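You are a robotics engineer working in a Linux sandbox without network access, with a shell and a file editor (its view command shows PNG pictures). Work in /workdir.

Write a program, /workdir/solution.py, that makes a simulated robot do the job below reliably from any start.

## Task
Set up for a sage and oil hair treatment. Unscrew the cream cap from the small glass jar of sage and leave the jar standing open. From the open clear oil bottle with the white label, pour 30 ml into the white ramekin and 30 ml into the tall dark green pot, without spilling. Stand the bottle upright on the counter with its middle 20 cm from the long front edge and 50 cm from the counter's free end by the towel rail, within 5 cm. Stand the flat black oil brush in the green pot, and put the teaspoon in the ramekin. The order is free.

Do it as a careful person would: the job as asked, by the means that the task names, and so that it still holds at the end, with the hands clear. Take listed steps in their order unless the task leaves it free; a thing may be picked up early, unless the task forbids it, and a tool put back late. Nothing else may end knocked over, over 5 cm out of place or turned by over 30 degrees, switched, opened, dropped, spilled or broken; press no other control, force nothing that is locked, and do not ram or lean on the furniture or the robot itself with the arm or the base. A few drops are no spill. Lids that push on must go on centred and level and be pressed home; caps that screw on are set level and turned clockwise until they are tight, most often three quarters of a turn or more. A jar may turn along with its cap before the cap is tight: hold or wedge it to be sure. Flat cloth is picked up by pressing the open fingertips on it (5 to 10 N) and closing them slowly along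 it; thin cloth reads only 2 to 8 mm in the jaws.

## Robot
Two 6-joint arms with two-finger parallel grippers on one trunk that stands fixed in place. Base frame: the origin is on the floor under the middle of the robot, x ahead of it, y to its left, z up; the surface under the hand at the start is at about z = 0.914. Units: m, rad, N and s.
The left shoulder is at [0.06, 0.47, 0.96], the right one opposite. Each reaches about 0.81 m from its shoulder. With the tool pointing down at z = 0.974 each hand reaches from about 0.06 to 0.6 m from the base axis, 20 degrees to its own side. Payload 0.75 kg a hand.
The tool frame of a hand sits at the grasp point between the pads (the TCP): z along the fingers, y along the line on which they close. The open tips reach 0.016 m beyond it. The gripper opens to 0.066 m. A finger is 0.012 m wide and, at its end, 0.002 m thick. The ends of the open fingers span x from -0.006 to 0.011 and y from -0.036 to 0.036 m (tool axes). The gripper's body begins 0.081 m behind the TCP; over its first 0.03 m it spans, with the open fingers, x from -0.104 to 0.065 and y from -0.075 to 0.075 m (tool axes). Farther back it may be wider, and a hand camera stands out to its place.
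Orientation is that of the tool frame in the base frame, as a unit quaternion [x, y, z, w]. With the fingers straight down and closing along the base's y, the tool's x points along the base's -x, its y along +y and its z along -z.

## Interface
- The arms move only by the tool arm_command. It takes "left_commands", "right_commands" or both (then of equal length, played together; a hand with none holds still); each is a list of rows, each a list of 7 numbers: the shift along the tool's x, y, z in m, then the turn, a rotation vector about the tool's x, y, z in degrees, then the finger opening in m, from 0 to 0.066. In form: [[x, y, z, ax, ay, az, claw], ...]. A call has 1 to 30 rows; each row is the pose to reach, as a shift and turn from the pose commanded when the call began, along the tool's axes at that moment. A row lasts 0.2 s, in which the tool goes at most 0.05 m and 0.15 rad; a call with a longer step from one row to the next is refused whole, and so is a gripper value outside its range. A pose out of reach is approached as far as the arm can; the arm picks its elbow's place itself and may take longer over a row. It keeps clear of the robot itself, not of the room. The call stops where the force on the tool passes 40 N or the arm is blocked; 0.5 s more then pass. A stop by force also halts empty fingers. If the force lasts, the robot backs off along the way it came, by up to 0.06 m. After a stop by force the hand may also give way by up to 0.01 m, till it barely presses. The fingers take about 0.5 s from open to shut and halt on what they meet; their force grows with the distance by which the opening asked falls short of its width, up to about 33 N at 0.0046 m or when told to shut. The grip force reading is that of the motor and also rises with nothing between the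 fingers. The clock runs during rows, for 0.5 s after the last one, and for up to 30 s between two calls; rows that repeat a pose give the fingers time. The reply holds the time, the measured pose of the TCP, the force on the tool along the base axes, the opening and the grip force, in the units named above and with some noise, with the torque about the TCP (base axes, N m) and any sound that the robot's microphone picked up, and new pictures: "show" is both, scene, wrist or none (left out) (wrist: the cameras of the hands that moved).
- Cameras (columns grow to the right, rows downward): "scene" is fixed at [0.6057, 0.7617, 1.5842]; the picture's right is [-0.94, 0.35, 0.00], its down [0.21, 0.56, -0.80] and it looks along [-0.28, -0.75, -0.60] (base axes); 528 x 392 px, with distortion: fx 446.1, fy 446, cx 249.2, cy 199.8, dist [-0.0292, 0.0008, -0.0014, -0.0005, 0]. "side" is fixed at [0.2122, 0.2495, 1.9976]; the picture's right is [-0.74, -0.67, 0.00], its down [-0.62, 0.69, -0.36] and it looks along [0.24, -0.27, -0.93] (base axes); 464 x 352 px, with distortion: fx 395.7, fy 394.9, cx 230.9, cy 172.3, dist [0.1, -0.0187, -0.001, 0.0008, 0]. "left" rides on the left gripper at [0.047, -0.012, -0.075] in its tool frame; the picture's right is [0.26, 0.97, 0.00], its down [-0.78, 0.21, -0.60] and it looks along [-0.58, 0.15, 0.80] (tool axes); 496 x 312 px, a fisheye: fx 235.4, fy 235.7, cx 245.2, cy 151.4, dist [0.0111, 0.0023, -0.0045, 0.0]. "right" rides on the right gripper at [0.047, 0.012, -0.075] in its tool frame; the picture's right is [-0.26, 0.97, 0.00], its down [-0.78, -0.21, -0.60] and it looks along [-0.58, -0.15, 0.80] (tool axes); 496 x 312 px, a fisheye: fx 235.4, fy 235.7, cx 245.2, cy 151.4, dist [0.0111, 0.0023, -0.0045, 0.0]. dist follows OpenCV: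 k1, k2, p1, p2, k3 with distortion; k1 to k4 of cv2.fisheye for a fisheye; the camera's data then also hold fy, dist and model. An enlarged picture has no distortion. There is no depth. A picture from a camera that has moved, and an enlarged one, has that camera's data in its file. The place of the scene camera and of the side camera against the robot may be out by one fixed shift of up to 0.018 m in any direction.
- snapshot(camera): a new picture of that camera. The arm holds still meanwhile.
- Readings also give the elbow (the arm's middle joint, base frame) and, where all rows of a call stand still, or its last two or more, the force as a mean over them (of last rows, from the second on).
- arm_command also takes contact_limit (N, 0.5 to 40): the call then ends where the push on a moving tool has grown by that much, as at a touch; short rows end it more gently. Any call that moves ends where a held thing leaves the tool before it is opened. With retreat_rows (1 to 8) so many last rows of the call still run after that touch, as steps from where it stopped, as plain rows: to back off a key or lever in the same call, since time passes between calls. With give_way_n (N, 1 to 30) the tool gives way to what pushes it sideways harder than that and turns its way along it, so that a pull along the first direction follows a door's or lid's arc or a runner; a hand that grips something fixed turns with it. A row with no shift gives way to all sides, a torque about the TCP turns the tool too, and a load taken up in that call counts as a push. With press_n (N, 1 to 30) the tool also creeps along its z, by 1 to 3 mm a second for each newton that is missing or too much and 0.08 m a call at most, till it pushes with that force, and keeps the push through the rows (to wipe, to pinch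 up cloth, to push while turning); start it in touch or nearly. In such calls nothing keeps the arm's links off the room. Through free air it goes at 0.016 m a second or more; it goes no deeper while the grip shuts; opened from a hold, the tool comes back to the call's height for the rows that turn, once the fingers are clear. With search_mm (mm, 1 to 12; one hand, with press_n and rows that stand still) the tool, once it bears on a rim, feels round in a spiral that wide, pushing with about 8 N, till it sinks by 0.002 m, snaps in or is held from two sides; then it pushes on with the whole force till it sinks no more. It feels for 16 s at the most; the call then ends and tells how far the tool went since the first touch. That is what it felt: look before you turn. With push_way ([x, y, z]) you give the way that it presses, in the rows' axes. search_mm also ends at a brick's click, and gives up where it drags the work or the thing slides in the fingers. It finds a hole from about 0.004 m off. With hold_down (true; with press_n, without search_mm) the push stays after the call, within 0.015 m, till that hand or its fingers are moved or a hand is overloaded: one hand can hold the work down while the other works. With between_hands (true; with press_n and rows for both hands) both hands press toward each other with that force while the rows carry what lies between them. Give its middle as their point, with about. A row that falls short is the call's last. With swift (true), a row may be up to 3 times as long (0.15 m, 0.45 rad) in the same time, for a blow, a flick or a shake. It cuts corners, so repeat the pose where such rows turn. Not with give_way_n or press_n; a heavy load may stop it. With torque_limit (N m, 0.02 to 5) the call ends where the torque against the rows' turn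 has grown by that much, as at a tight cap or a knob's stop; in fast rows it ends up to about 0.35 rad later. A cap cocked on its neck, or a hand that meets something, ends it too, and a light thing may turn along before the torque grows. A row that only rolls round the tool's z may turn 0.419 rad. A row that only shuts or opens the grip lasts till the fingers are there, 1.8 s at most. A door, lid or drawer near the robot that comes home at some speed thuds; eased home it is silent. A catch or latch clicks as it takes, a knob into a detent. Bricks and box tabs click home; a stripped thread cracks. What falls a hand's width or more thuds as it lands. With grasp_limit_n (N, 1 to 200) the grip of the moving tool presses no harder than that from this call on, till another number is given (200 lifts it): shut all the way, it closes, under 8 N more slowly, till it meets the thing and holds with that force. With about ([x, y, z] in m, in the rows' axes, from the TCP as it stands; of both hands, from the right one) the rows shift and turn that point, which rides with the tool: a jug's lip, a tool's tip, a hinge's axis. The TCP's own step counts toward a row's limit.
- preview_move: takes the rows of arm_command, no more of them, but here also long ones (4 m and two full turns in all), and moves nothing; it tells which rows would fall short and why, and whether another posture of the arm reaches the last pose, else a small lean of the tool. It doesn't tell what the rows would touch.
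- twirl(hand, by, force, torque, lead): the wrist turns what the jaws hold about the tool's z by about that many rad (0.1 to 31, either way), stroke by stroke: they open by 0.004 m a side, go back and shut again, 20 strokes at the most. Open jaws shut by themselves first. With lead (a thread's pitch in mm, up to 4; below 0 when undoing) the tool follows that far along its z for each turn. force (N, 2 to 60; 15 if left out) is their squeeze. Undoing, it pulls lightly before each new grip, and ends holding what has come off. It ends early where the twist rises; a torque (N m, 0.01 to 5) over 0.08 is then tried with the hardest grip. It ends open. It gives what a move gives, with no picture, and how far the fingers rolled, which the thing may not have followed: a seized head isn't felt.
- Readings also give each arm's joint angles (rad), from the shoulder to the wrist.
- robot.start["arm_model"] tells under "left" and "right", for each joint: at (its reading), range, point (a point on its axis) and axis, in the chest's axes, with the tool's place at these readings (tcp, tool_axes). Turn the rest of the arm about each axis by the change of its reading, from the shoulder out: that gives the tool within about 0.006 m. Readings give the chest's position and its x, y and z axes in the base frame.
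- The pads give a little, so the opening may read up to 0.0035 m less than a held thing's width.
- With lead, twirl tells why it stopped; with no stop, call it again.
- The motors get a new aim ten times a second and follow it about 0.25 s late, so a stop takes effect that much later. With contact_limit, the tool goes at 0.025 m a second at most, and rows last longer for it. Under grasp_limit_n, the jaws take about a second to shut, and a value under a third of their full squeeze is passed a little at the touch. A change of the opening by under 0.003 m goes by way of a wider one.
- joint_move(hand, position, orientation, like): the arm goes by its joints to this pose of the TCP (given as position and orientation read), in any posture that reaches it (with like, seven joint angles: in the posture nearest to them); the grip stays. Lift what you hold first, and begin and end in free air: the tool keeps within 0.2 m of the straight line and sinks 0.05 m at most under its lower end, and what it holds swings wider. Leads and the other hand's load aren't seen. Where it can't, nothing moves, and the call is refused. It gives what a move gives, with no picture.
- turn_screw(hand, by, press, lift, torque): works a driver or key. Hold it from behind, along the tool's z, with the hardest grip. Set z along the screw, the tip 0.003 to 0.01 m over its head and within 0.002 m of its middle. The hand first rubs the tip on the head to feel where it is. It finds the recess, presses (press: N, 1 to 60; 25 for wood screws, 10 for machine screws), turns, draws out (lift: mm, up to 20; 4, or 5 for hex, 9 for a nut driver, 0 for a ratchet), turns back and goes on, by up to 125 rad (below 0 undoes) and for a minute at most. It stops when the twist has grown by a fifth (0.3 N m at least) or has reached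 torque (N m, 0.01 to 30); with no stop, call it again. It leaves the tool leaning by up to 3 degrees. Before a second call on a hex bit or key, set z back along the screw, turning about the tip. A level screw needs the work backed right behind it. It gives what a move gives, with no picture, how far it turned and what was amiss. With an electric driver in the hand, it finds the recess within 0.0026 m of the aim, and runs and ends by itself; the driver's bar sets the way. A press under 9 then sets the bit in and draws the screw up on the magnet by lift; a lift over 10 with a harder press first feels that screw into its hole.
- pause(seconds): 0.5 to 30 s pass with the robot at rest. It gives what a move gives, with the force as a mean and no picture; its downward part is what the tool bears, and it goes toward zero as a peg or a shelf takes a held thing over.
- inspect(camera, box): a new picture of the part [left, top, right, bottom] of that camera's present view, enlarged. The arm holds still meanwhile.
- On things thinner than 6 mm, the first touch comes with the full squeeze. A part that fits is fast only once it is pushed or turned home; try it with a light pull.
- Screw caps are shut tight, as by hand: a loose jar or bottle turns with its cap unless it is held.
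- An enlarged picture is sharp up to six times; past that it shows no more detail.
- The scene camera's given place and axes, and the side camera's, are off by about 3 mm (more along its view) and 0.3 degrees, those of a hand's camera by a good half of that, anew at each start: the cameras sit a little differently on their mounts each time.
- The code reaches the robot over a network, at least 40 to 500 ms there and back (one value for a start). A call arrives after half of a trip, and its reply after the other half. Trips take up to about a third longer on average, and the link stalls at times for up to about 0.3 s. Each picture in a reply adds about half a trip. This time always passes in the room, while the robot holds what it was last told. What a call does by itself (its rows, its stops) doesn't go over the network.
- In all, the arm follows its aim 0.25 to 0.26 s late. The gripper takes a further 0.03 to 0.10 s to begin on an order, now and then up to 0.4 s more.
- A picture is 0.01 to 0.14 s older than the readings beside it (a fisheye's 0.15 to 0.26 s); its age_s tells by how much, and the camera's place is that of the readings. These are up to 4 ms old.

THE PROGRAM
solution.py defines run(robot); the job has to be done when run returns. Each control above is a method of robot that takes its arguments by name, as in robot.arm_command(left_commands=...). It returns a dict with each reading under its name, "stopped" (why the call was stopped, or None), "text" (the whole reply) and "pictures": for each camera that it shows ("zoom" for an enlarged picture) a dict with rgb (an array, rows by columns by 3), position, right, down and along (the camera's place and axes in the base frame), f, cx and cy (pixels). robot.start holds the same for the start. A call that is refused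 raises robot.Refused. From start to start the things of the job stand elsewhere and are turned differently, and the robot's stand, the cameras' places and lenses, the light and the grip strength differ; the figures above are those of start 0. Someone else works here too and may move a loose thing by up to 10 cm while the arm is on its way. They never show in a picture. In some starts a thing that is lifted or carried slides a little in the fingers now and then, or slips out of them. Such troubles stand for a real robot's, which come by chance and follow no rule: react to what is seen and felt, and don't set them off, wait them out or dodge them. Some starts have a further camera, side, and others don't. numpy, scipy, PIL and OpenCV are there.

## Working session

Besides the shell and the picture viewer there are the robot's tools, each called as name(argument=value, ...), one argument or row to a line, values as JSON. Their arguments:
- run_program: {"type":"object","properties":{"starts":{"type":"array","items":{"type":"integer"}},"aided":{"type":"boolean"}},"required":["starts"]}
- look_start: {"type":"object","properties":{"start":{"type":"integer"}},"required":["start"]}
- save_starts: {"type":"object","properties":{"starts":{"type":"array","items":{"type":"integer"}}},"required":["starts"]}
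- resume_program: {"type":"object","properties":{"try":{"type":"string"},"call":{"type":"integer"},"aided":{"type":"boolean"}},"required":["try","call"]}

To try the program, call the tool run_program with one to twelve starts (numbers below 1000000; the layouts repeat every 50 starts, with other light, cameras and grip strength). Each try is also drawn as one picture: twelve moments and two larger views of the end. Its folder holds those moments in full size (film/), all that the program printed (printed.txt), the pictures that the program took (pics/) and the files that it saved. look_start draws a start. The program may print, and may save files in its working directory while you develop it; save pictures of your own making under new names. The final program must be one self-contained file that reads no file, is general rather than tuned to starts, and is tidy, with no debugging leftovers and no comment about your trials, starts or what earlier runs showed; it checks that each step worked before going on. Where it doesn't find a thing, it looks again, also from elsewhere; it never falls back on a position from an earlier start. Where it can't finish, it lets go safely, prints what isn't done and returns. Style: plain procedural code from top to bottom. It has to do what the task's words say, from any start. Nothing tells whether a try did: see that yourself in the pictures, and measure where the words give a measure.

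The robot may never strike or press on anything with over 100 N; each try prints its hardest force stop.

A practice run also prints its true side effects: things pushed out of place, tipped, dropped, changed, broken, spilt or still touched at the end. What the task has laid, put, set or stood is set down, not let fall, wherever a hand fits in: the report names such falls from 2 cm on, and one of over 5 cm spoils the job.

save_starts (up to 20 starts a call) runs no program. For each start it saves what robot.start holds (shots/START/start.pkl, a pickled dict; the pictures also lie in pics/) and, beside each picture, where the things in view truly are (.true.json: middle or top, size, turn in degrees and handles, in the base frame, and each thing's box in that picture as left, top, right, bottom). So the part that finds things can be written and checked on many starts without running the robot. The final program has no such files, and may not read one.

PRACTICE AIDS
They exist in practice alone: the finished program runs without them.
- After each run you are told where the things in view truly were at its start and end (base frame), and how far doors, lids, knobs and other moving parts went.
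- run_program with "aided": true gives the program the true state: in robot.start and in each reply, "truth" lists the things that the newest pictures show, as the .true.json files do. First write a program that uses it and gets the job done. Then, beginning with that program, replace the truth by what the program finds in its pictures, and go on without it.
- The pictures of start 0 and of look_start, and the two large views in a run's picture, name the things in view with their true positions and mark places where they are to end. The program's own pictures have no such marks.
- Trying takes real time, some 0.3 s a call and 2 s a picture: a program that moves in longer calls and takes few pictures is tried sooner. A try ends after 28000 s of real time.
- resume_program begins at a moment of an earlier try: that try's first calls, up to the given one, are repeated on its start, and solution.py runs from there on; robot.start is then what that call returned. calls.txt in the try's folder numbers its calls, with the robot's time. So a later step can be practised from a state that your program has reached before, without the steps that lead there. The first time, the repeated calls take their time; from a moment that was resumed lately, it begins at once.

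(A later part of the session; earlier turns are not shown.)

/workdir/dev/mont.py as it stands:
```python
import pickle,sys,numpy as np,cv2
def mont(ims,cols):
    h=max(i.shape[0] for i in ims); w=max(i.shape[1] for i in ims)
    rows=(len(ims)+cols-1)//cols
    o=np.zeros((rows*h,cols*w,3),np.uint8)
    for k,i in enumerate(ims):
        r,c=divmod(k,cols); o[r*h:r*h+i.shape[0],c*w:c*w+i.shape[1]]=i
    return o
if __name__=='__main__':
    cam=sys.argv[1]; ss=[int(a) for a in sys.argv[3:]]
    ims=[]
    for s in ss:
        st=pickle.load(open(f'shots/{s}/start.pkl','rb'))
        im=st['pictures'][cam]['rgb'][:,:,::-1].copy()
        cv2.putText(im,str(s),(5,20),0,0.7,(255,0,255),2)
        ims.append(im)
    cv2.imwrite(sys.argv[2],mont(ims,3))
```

View /workdir/v/m1.png

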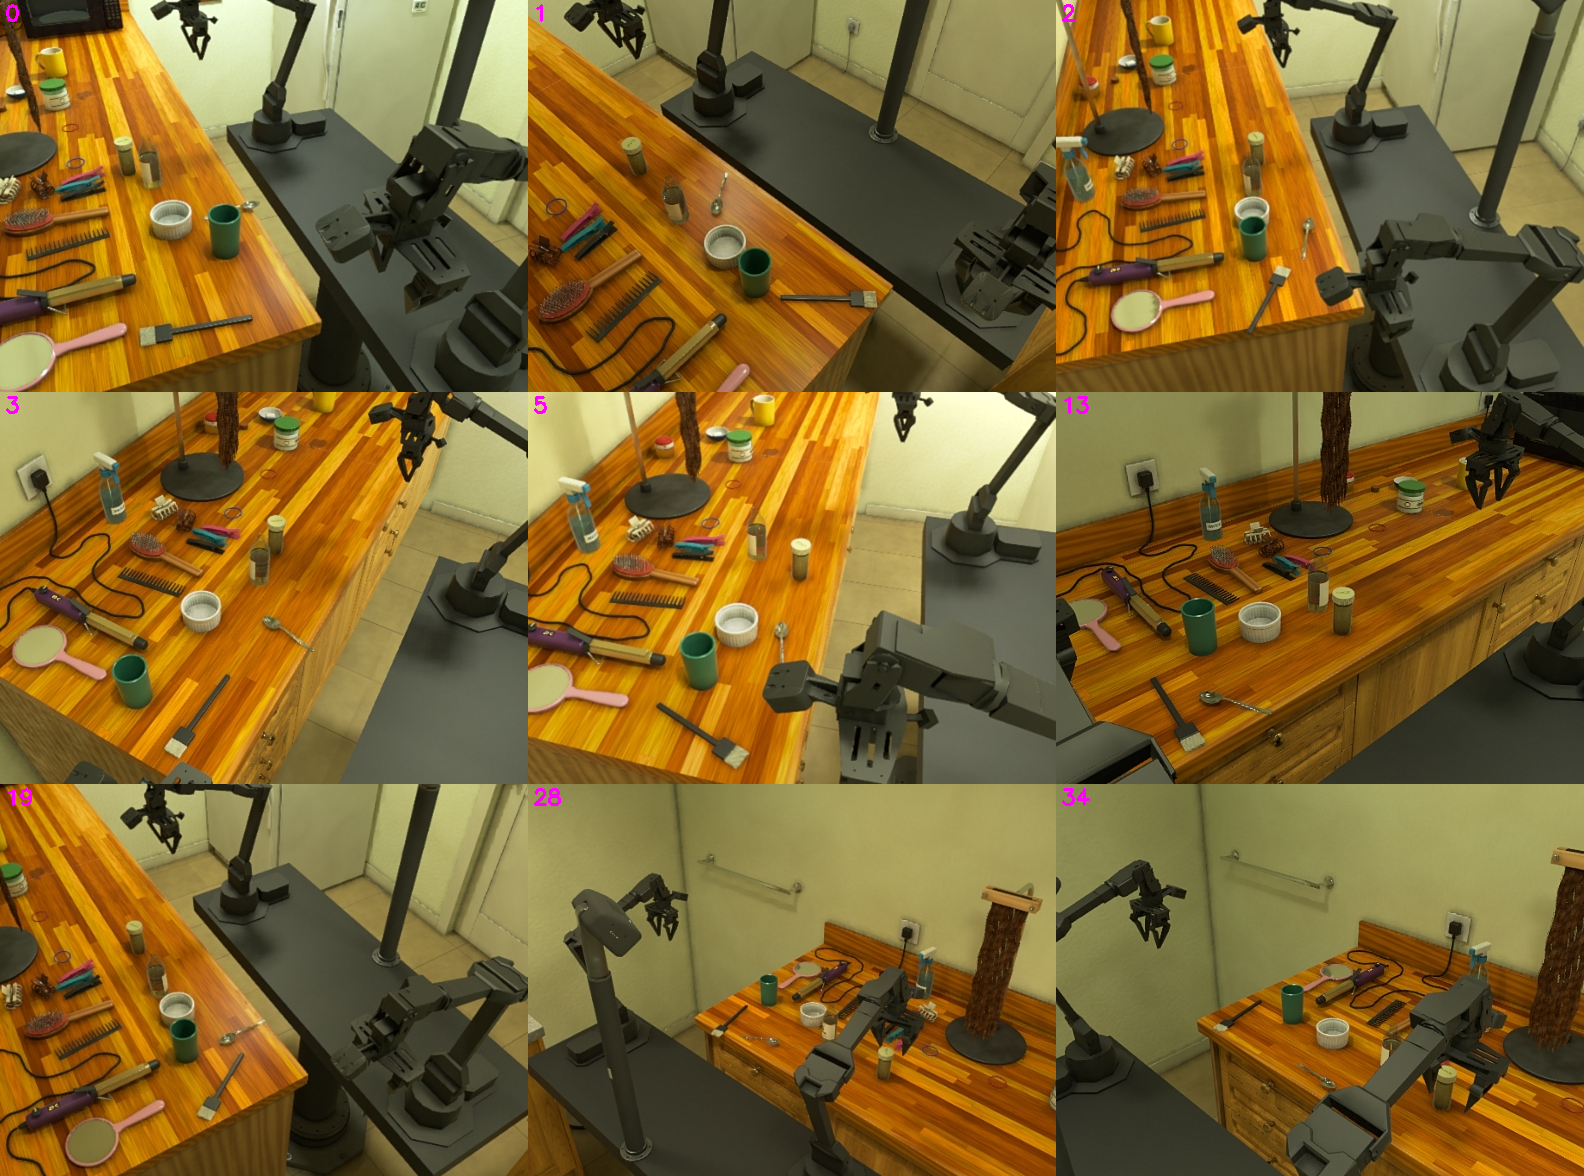

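View /workdir/v/m2.png

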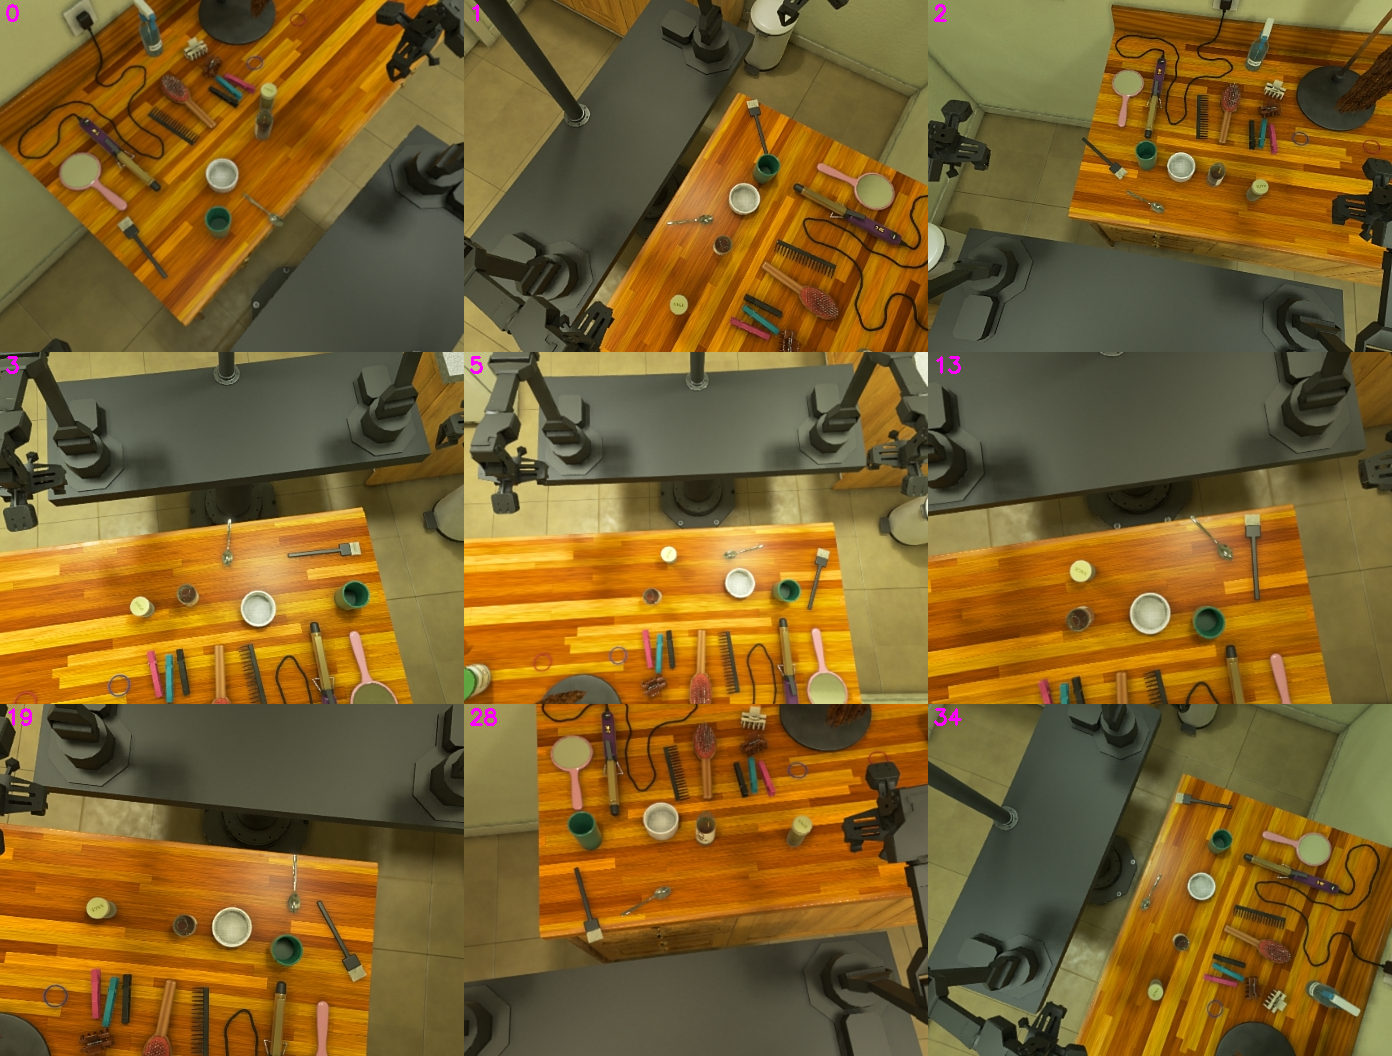

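```bash
cd /workdir; cat > solution.py <<'E'
import numpy as np, cv2, pickle
def run(robot):
    print([a for a in dir(robot) if not a.startswith('__')])
    tr={t['name']:t for t in robot.start['truth']} if isinstance(robot.start['truth'],list) else robot.start['truth']
    print(robot.start['truth'])
    for cam in ('scene','side'):
        p=robot.start['pictures'][cam]
        for n in ['sage jar','coconut oil bottle','oil dish','brush pot','oil brush','teaspoon']:
            d=np.array(tr[n]['centre'])-p['position']
            z=d@p['along']; u=p['cx']+p['f']*(d@p['right'])/z; v=p['cy']+p['f']*(d@p['down'])/z
            h=p['f']*max(tr[n]['size'])/z*0.65
            r=robot.inspect(camera=cam,box=[int(max(0,u-h)),int(max(0,v-h)),int(u+h),int(v+h)])
            q=r['pictures']['zoom']
            print(cam,n,h,{k:(v if k!='rgb' else v.shape) for k,v in q.items()})
    print(r['text']); print(r.keys())
E
```

```text
(no output)
```

run_program(
  starts=[3],
  aided=true,
)

```text
start 3: the program ran to its end; ended at 3 s after 12 calls; force stops 0; side effects: none; picture: runs/004_start3/film.png
truly, at the start (base frame, m): sage jar middle [0.559, -0.31, 0.961], turned -1.0 degrees; coconut oil bottle middle [0.543, -0.194, 0.984], turned 64.0 degrees; oil dish middle [0.598, -0.019, 0.937], turned -166.0 degrees; brush pot middle [0.598, 0.219, 0.964], turned -21.0 degrees; counter front top [0.485, -0.45, 0.914], turned -180.0 degrees; oil brush middle [0.465, 0.187, 0.918], turned 89.0 degrees; teaspoon middle [0.403, -0.072, 0.921], turned -11.0 degrees; spice jar lid middle [0.559, -0.31, 1.005], turned -1.0 degrees
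truly, at the end (base frame, m): sage jar middle [0.559, -0.31, 0.961], turned -1.0 degrees; coconut oil bottle middle [0.543, -0.194, 0.984], turned 64.0 degrees; oil dish middle [0.598, -0.019, 0.937], turned -166.0 degrees; brush pot middle [0.598, 0.219, 0.964], turned -21.0 degrees; counter front top [0.485, -0.45, 0.914], turned -180.0 degrees; oil brush middle [0.465, 0.187, 0.918], turned 89.0 degrees; teaspoon middle [0.403, -0.072, 0.921], turned -11.0 degrees; spice jar lid middle [0.559, -0.31, 1.005], turned -1.0 degrees
 'rgb': (393, 528, 3)}
scene oil brush 65.5701337088393 {'position': array([0.1469, 0.5722, 1.7973]), 'right': array([-0.8737, -0.4865,  0.    ]), 'down': array([-0.3551,  0.6376, -0.6837]), 'along': array([ 0.3327, -0.5973, -0.7298]), 'f': 1463.7, 'cx': 401.9, 'cy': -167.2, 'age_s': 0.07, 'rgb': (393, 528, 3)}
scene teaspoon 40.443209796060486 {'position': array([0.1469, 0.5722, 1.7973]), 'right': array([-0.8737, -0.4865,  0.    ]), 'down': array([-0.3551,  0.6376, -0.6837]), 'along': array([ 0.3327, -0.5973, -0.7298]), 'f': 2383.3, 'cx': 73.6, 'cy': -10.6, 'age_s': 0.074, 'rgb': (393, 528, 3)}
side sage jar 23.47070322769059 {'position': array([ 0.6812, -0.0995,  2.0208]), 'right': array([0.133 , 0.9911, 0.    ]), 'down': array([ 0.9496, -0.1274, -0.2866]), 'along': array([-0.284 ,  0.0381, -0.9581]), 'f': 3036.7, 'cx': 886.0, 'cy': -442.7, 'age_s': 0.088, 'rgb': (354, 464, 3)}
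side coconut oil bottle 35.400459062243186 {'position': array([ 0.6812, -0.0995,  2.0208]), 'right': array([0.133 , 0.9911, 0.    ]), 'down': array([ 0.9496, -0.1274, -0.2866]), 'along': array([-0.284 ,  0.0381, -0.9581]), 'f': 2035.0, 'cx': 456.7, 'cy': -171.2, 'age_s': 0.092, 'rgb': (354, 464, 3)}
side oil dish 21.9865627015949 {'position': array([ 0.6812, -0.0995,  2.0208]), 'right': array([0.133 , 0.9911, 0.    ]), 'down': array([ 0.9496, -0.1274, -0.2866]), 'along': array([-0.284 ,  0.0381, -0.9581]), 'f': 3244.0, 'cx': 29.1, 'cy': -491.2, 'age_s': 0.096, 'rgb': (354, 464, 3)}
side brush pot 24.821047255975255 {'position': array([ 0.6812, -0.0995,  2.0208]), 'right': array([0.133 , 0.9911, 0.    ]), 'down': array([ 0.9496, -0.1274, -0.2866]), 'along': array([-0.284 ,  0.0381, -0.9581]), 'f': 2854.2, 'cx': -585.7, 'cy': -316.0, 'age_s': 0.091, 'rgb': (354, 464, 3)}
side oil brush 46.09671285057284 {'position': array([ 0.6812, -0.0995,  2.0208]), 'right': array([0.133 , 0.9911, 0.    ]), 'down': array([ 0.9496, -0.1274, -0.2866]), 'along': array([-0.284 ,  0.0381, -0.9581]), 'f': 1543.7, 'cx': -112.2, 'cy': 78.3, 'age_s': 0.085, 'rgb': (354, 464, 3)}
side teaspoon 32.12921633396852 {'position': array([ 0.6812, -0.0995,  2.0208]), 'right': array([0.133 , 0.9911, 0.    ]), 'down': array([ 0.9496, -0.1274, -0.2866]), 'along': array([-0.284 ,  0.0381, -0.9581]), 'f': 2181.4, 'cx': 253.2, 'cy': 88.8, 'age_s': 0.079, 'rgb': (354, 464, 3)}
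5.45 times; it has an f, cx and cy of its own
dict_keys(['stopped', 'text', '5.45 times; it has an f, cx and cy of its own', 'truth', 'pictures'])
```

```bash
cd /workdir; ls -R runs/004_start3; cat runs/004_start3/printed.txt | head -5 | cut -c1-1500; cat runs/004_start3/calls.txt; cat > dev/m.py <<'E'
import sys,cv2,numpy as np
sys.path.insert(0,'/workdir/dev')
from mont import mont
out=sys.argv[1]; cols=int(sys.argv[2]); 
ims=[]
for f in sys.argv[3:]:
    im=cv2.imread(f); cv2.putText(im,f.split('/')[-1][:-4],(3,12),0,0.45,(255,0,255),1); ims.append(im)
cv2.imwrite(out,mont(ims,cols))
E
python3 dev/m.py v/m1.png 3 runs/004_start3/pics/*zoom*.png
```

```text
runs/004_start3:
calls.txt
film
film.png
pics
printed.txt
solution.py

runs/004_start3/film:
00_0s.png
01_0s.png
02_0s.png
03_0s.png
04_0s.png
05_0s.png
06_3s.png
07_3s.png
08_3s.png
09_3s.png
10_3s.png
11_3s.png

runs/004_start3/pics:
000_left.json
000_left.png
000_right.json
000_right.png
000_scene.json
000_scene.png
000_side.json
000_side.png
001_zoom.json
001_zoom.png
002_zoom.json
002_zoom.png
003_zoom.json
003_zoom.png
004_zoom.json
004_zoom.png
005_zoom.json
005_zoom.png
006_zoom.json
006_zoom.png
007_zoom.json
007_zoom.png
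008_zoom.json
008_zoom.png
009_zoom.json
009_zoom.png
010_zoom.json
010_zoom.png
011_zoom.json
011_zoom.png
012_zoom.json
012_zoom.png
['Refused', '_answer', '_n', 'start']
[{'name': 'sage jar', 'centre': [0.559, -0.31, 0.961], 'size': [0.041, 0.041, 0.094], 'yaw': -1.0, 'tilt': 0, 'foot_top_z': [0.914, 1.008]}, {'name': 'coconut oil bottle', 'centre': [0.543, -0.194, 0.984], 'size': [0.048, 0.048, 0.14], 'yaw': 64.0, 'tilt': 0, 'foot_top_z': [0.914, 1.054]}, {'name': 'oil dish', 'centre': [0.598, -0.019, 0.937], 'size': [0.09, 0.088, 0.046], 'yaw': -166.0, 'tilt': 0, 'foot_top_z': [0.914, 0.96]}, {'name': 'brush pot', 'centre': [0.598, 0.219, 0.964], 'size': [0.066, 0.064, 0.1], 'yaw': -21.0, 'tilt': 0, 'foot_top_z': [0.914, 1.014]}, {'name': 'counter front', 'top': [0.485, -0.45, 0.914], 'size': [0.25, 1.4], 'yaw': -180.0}, {'name': 'oil brush', 'centre': [0.465, 0.187, 0.918], 'size': [0.2, 0.036, 0.008], 'yaw': 89.0, 'tilt': 0, 'foot_top_z': [0.914, 0.922]}, {'name': 'teaspoon', 'centre': [0.403, -0.072, 0.921], 'size': [0.14, 0.029, 0.014], 'yaw': -11.0, 'tilt': 0, 'foot_top_z': [0.914, 0.928], 'handles': [[0.384, -0.069, 0.921]]}, {'name': 'spice jar lid', 'centre': [0.559, -0.31, 1.005], 'size': [0.046, 0.046, 0.016], 'yaw': -1.0, 'tilt': 0, 'foot_top_z': [0.997, 1.013]}]
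scene sage jar 23.6417058467078 {'position': array([0.1469, 0.5722, 1.7973]), 'right': array([-0.8737, -0.4865,  0.    ]), 'down': array([-0.3551,  0.6376, -0.6837]), 'along': array([ 0.3327, -0.5973, -0.7298]), 'f': 4116.6, 'cx': 44.2, 'cy': 641.1, 'age_s': 0.073, 'rgb': (393, 528, 3)}
scene coconut oil bottle 37.93140826117215 {'position': array([0.1469, 0.5722, 1.7973]), 'right': array([-0.8737, -0.4865,  0.    ]), 'down': array([-0.3551,  0.6376, -0.6837]), 'along': array([ 0.3327, -0.5973, -0.7298]), 'f': 2544.6, 'cx': 208.3, 'cy': 355.3, 'age_s': 0.077, 'rgb': (393, 528, 3)}
scene oil dish 25.504007257245817 {'position': array([0.1469, 0.5722, 1.7973]), 'right': array([-0.8737, -0.4865,  0.    ]), 'down': array([-0.3551,  0.6376, -0.6837]), 'along': array([ 0.3327, -0.5973, -0.7298]), 'f': 3786.5, 'cx': 622.8, 'cy': 29.4, 'age_s': 0.072, 'rgb': (393, 528, 3)}
1 0.1 s inspect
2 0.4 s inspect
3 0.6 s inspect
4 0.9 s inspect
5 1.2 s inspect
6 1.4 s inspect
7 1.7 s inspect
8 2.0 s inspect
9 2.2 s inspect
10 2.5 s inspect
11 2.8 s inspect
12 3.0 s inspect
```

View /workdir/v/m1.png

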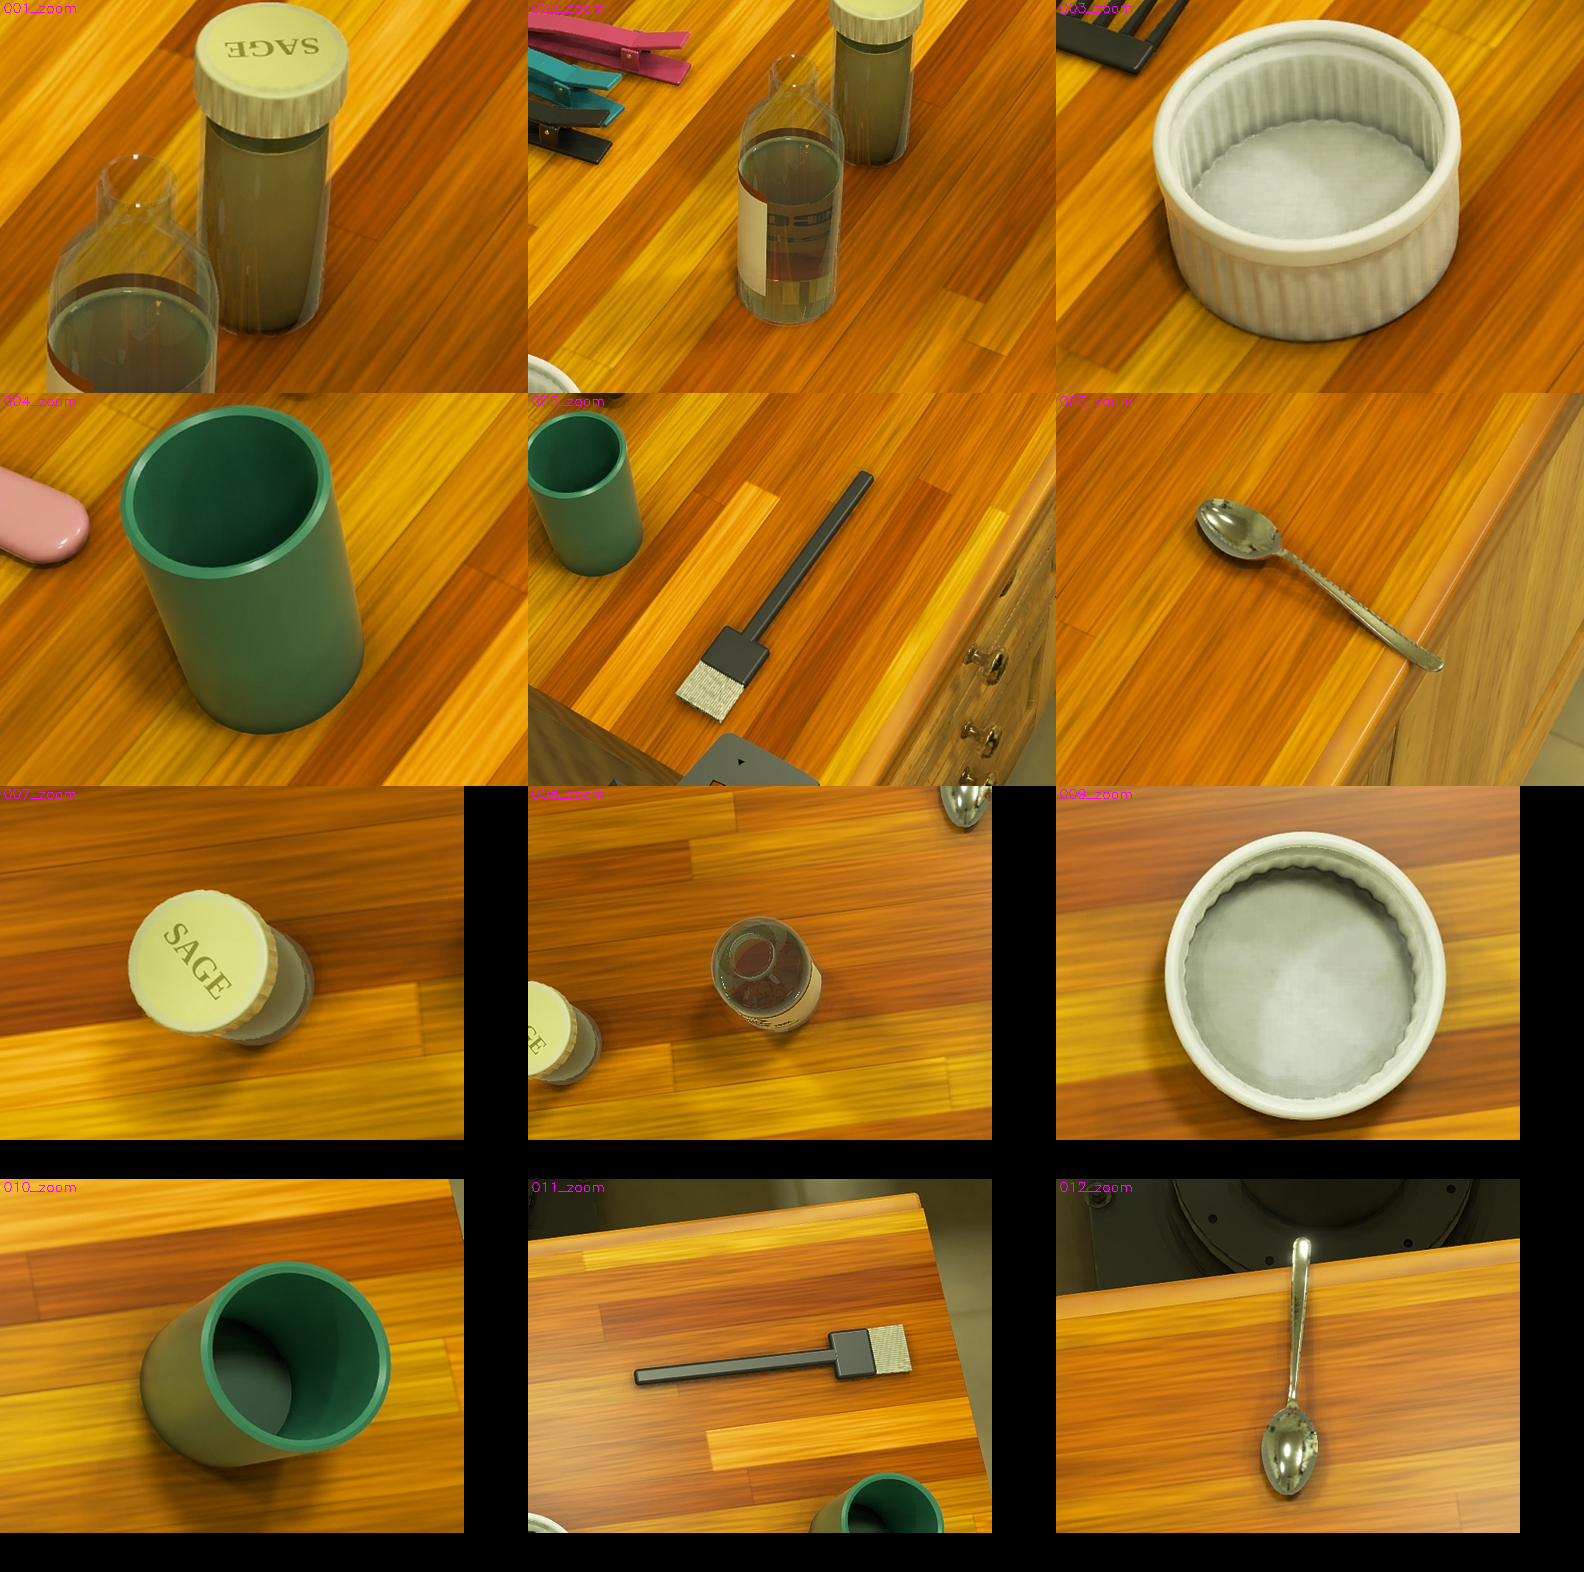

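save_starts(
  starts=[50,53,103,151,202,304,555,1006,2007,5008,10009,77710,123411,500012,999913,64,65,66,67,68],
)

```text
shots/50: start.pkl, pics/000_scene.true.json, pics/000_right.true.json, pics/000_left.true.json, pics/000_side.true.json
shots/53: start.pkl, pics/000_scene.true.json, pics/000_right.true.json, pics/000_left.true.json, pics/000_side.true.json
shots/103: start.pkl, pics/000_scene.true.json, pics/000_right.true.json, pics/000_left.true.json, pics/000_side.true.json
shots/151: start.pkl, pics/000_scene.true.json, pics/000_right.true.json, pics/000_left.true.json, pics/000_side.true.json
shots/202: start.pkl, pics/000_scene.true.json, pics/000_right.true.json, pics/000_left.true.json, pics/000_side.true.json
shots/304: start.pkl, pics/000_scene.true.json, pics/000_right.true.json, pics/000_left.true.json, pics/000_side.true.json
shots/555: start.pkl, pics/000_scene.true.json, pics/000_right.true.json, pics/000_left.true.json, pics/000_side.true.json
shots/1006: start.pkl, pics/000_scene.true.json, pics/000_right.true.json, pics/000_left.true.json, pics/000_side.true.json
shots/2007: start.pkl, pics/000_scene.true.json, pics/000_right.true.json, pics/000_left.true.json, pics/000_side.true.json
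shots/5008: start.pkl, pics/000_scene.true.json, pics/000_right.true.json, pics/000_left.true.json, pics/000_side.true.json
shots/10009: start.pkl, pics/000_scene.true.json, pics/000_right.true.json, pics/000_left.true.json, pics/000_side.true.json
shots/77710: start.pkl, pics/000_scene.true.json, pics/000_right.true.json, pics/000_left.true.json, pics/000_side.true.json
shots/123411: start.pkl, pics/000_scene.true.json, pics/000_right.true.json, pics/000_left.true.json, pics/000_side.true.json
shots/500012: start.pkl, pics/000_scene.true.json, pics/000_right.true.json, pics/000_left.true.json, pics/000_side.true.json
shots/999913: start.pkl, pics/000_scene.true.json, pics/000_right.true.json, pics/000_left.true.json, pics/000_side.true.json
shots/64: start.pkl, pics/000_scene.true.json, pics/000_right.true.json, pics/000_left.true.json, pics/000_side.true.json
shots/65: start.pkl, pics/000_scene.true.json, pics/000_right.true.json, pics/000_left.true.json, pics/000_side.true.json
shots/66: start.pkl, pics/000_scene.true.json, pics/000_right.true.json, pics/000_left.true.json, pics/000_side.true.json
shots/67: start.pkl, pics/000_scene.true.json, pics/000_right.true.json, pics/000_left.true.json, pics/000_side.true.json
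shots/68: start.pkl, pics/000_scene.true.json, pics/000_right.true.json, pics/000_left.true.json, pics/000_side.true.json
```

```bash
cd /workdir; python3 - <<'E'
import json,glob,collections,pickle,numpy as np,os
S=collections.defaultdict(set)
for f in glob.glob('shots/*/pics/000_scene.true.json'):
    for t in json.load(open(f))['things']:
        S[t['name']].add(tuple(t['size'])+tuple(t.get('foot_top_z',())))
for k,v in S.items(): print(k,v)
for s in sorted(int(a) for a in os.listdir('shots')):
    if s<50 and s not in (0,1,2,3,4,5): continue
    st=pickle.load(open(f'shots/{s}/start.pkl','rb')); p=st['pictures']
    t={x['name']:x for x in json.load(open(f'shots/{s}/pics/000_scene.true.json'))['things']}
    print(s,list(p),np.round(p['scene']['position'],2),p['scene']['f'],t['sage jar']['centre'],t['counter front']['top'], np.round(p['side']['position'],2) if 'side' in p else None)
E
```

```text
Traceback (most recent call last):
  File "<stdin>", line 5, in <module>
KeyError: 'size'
```

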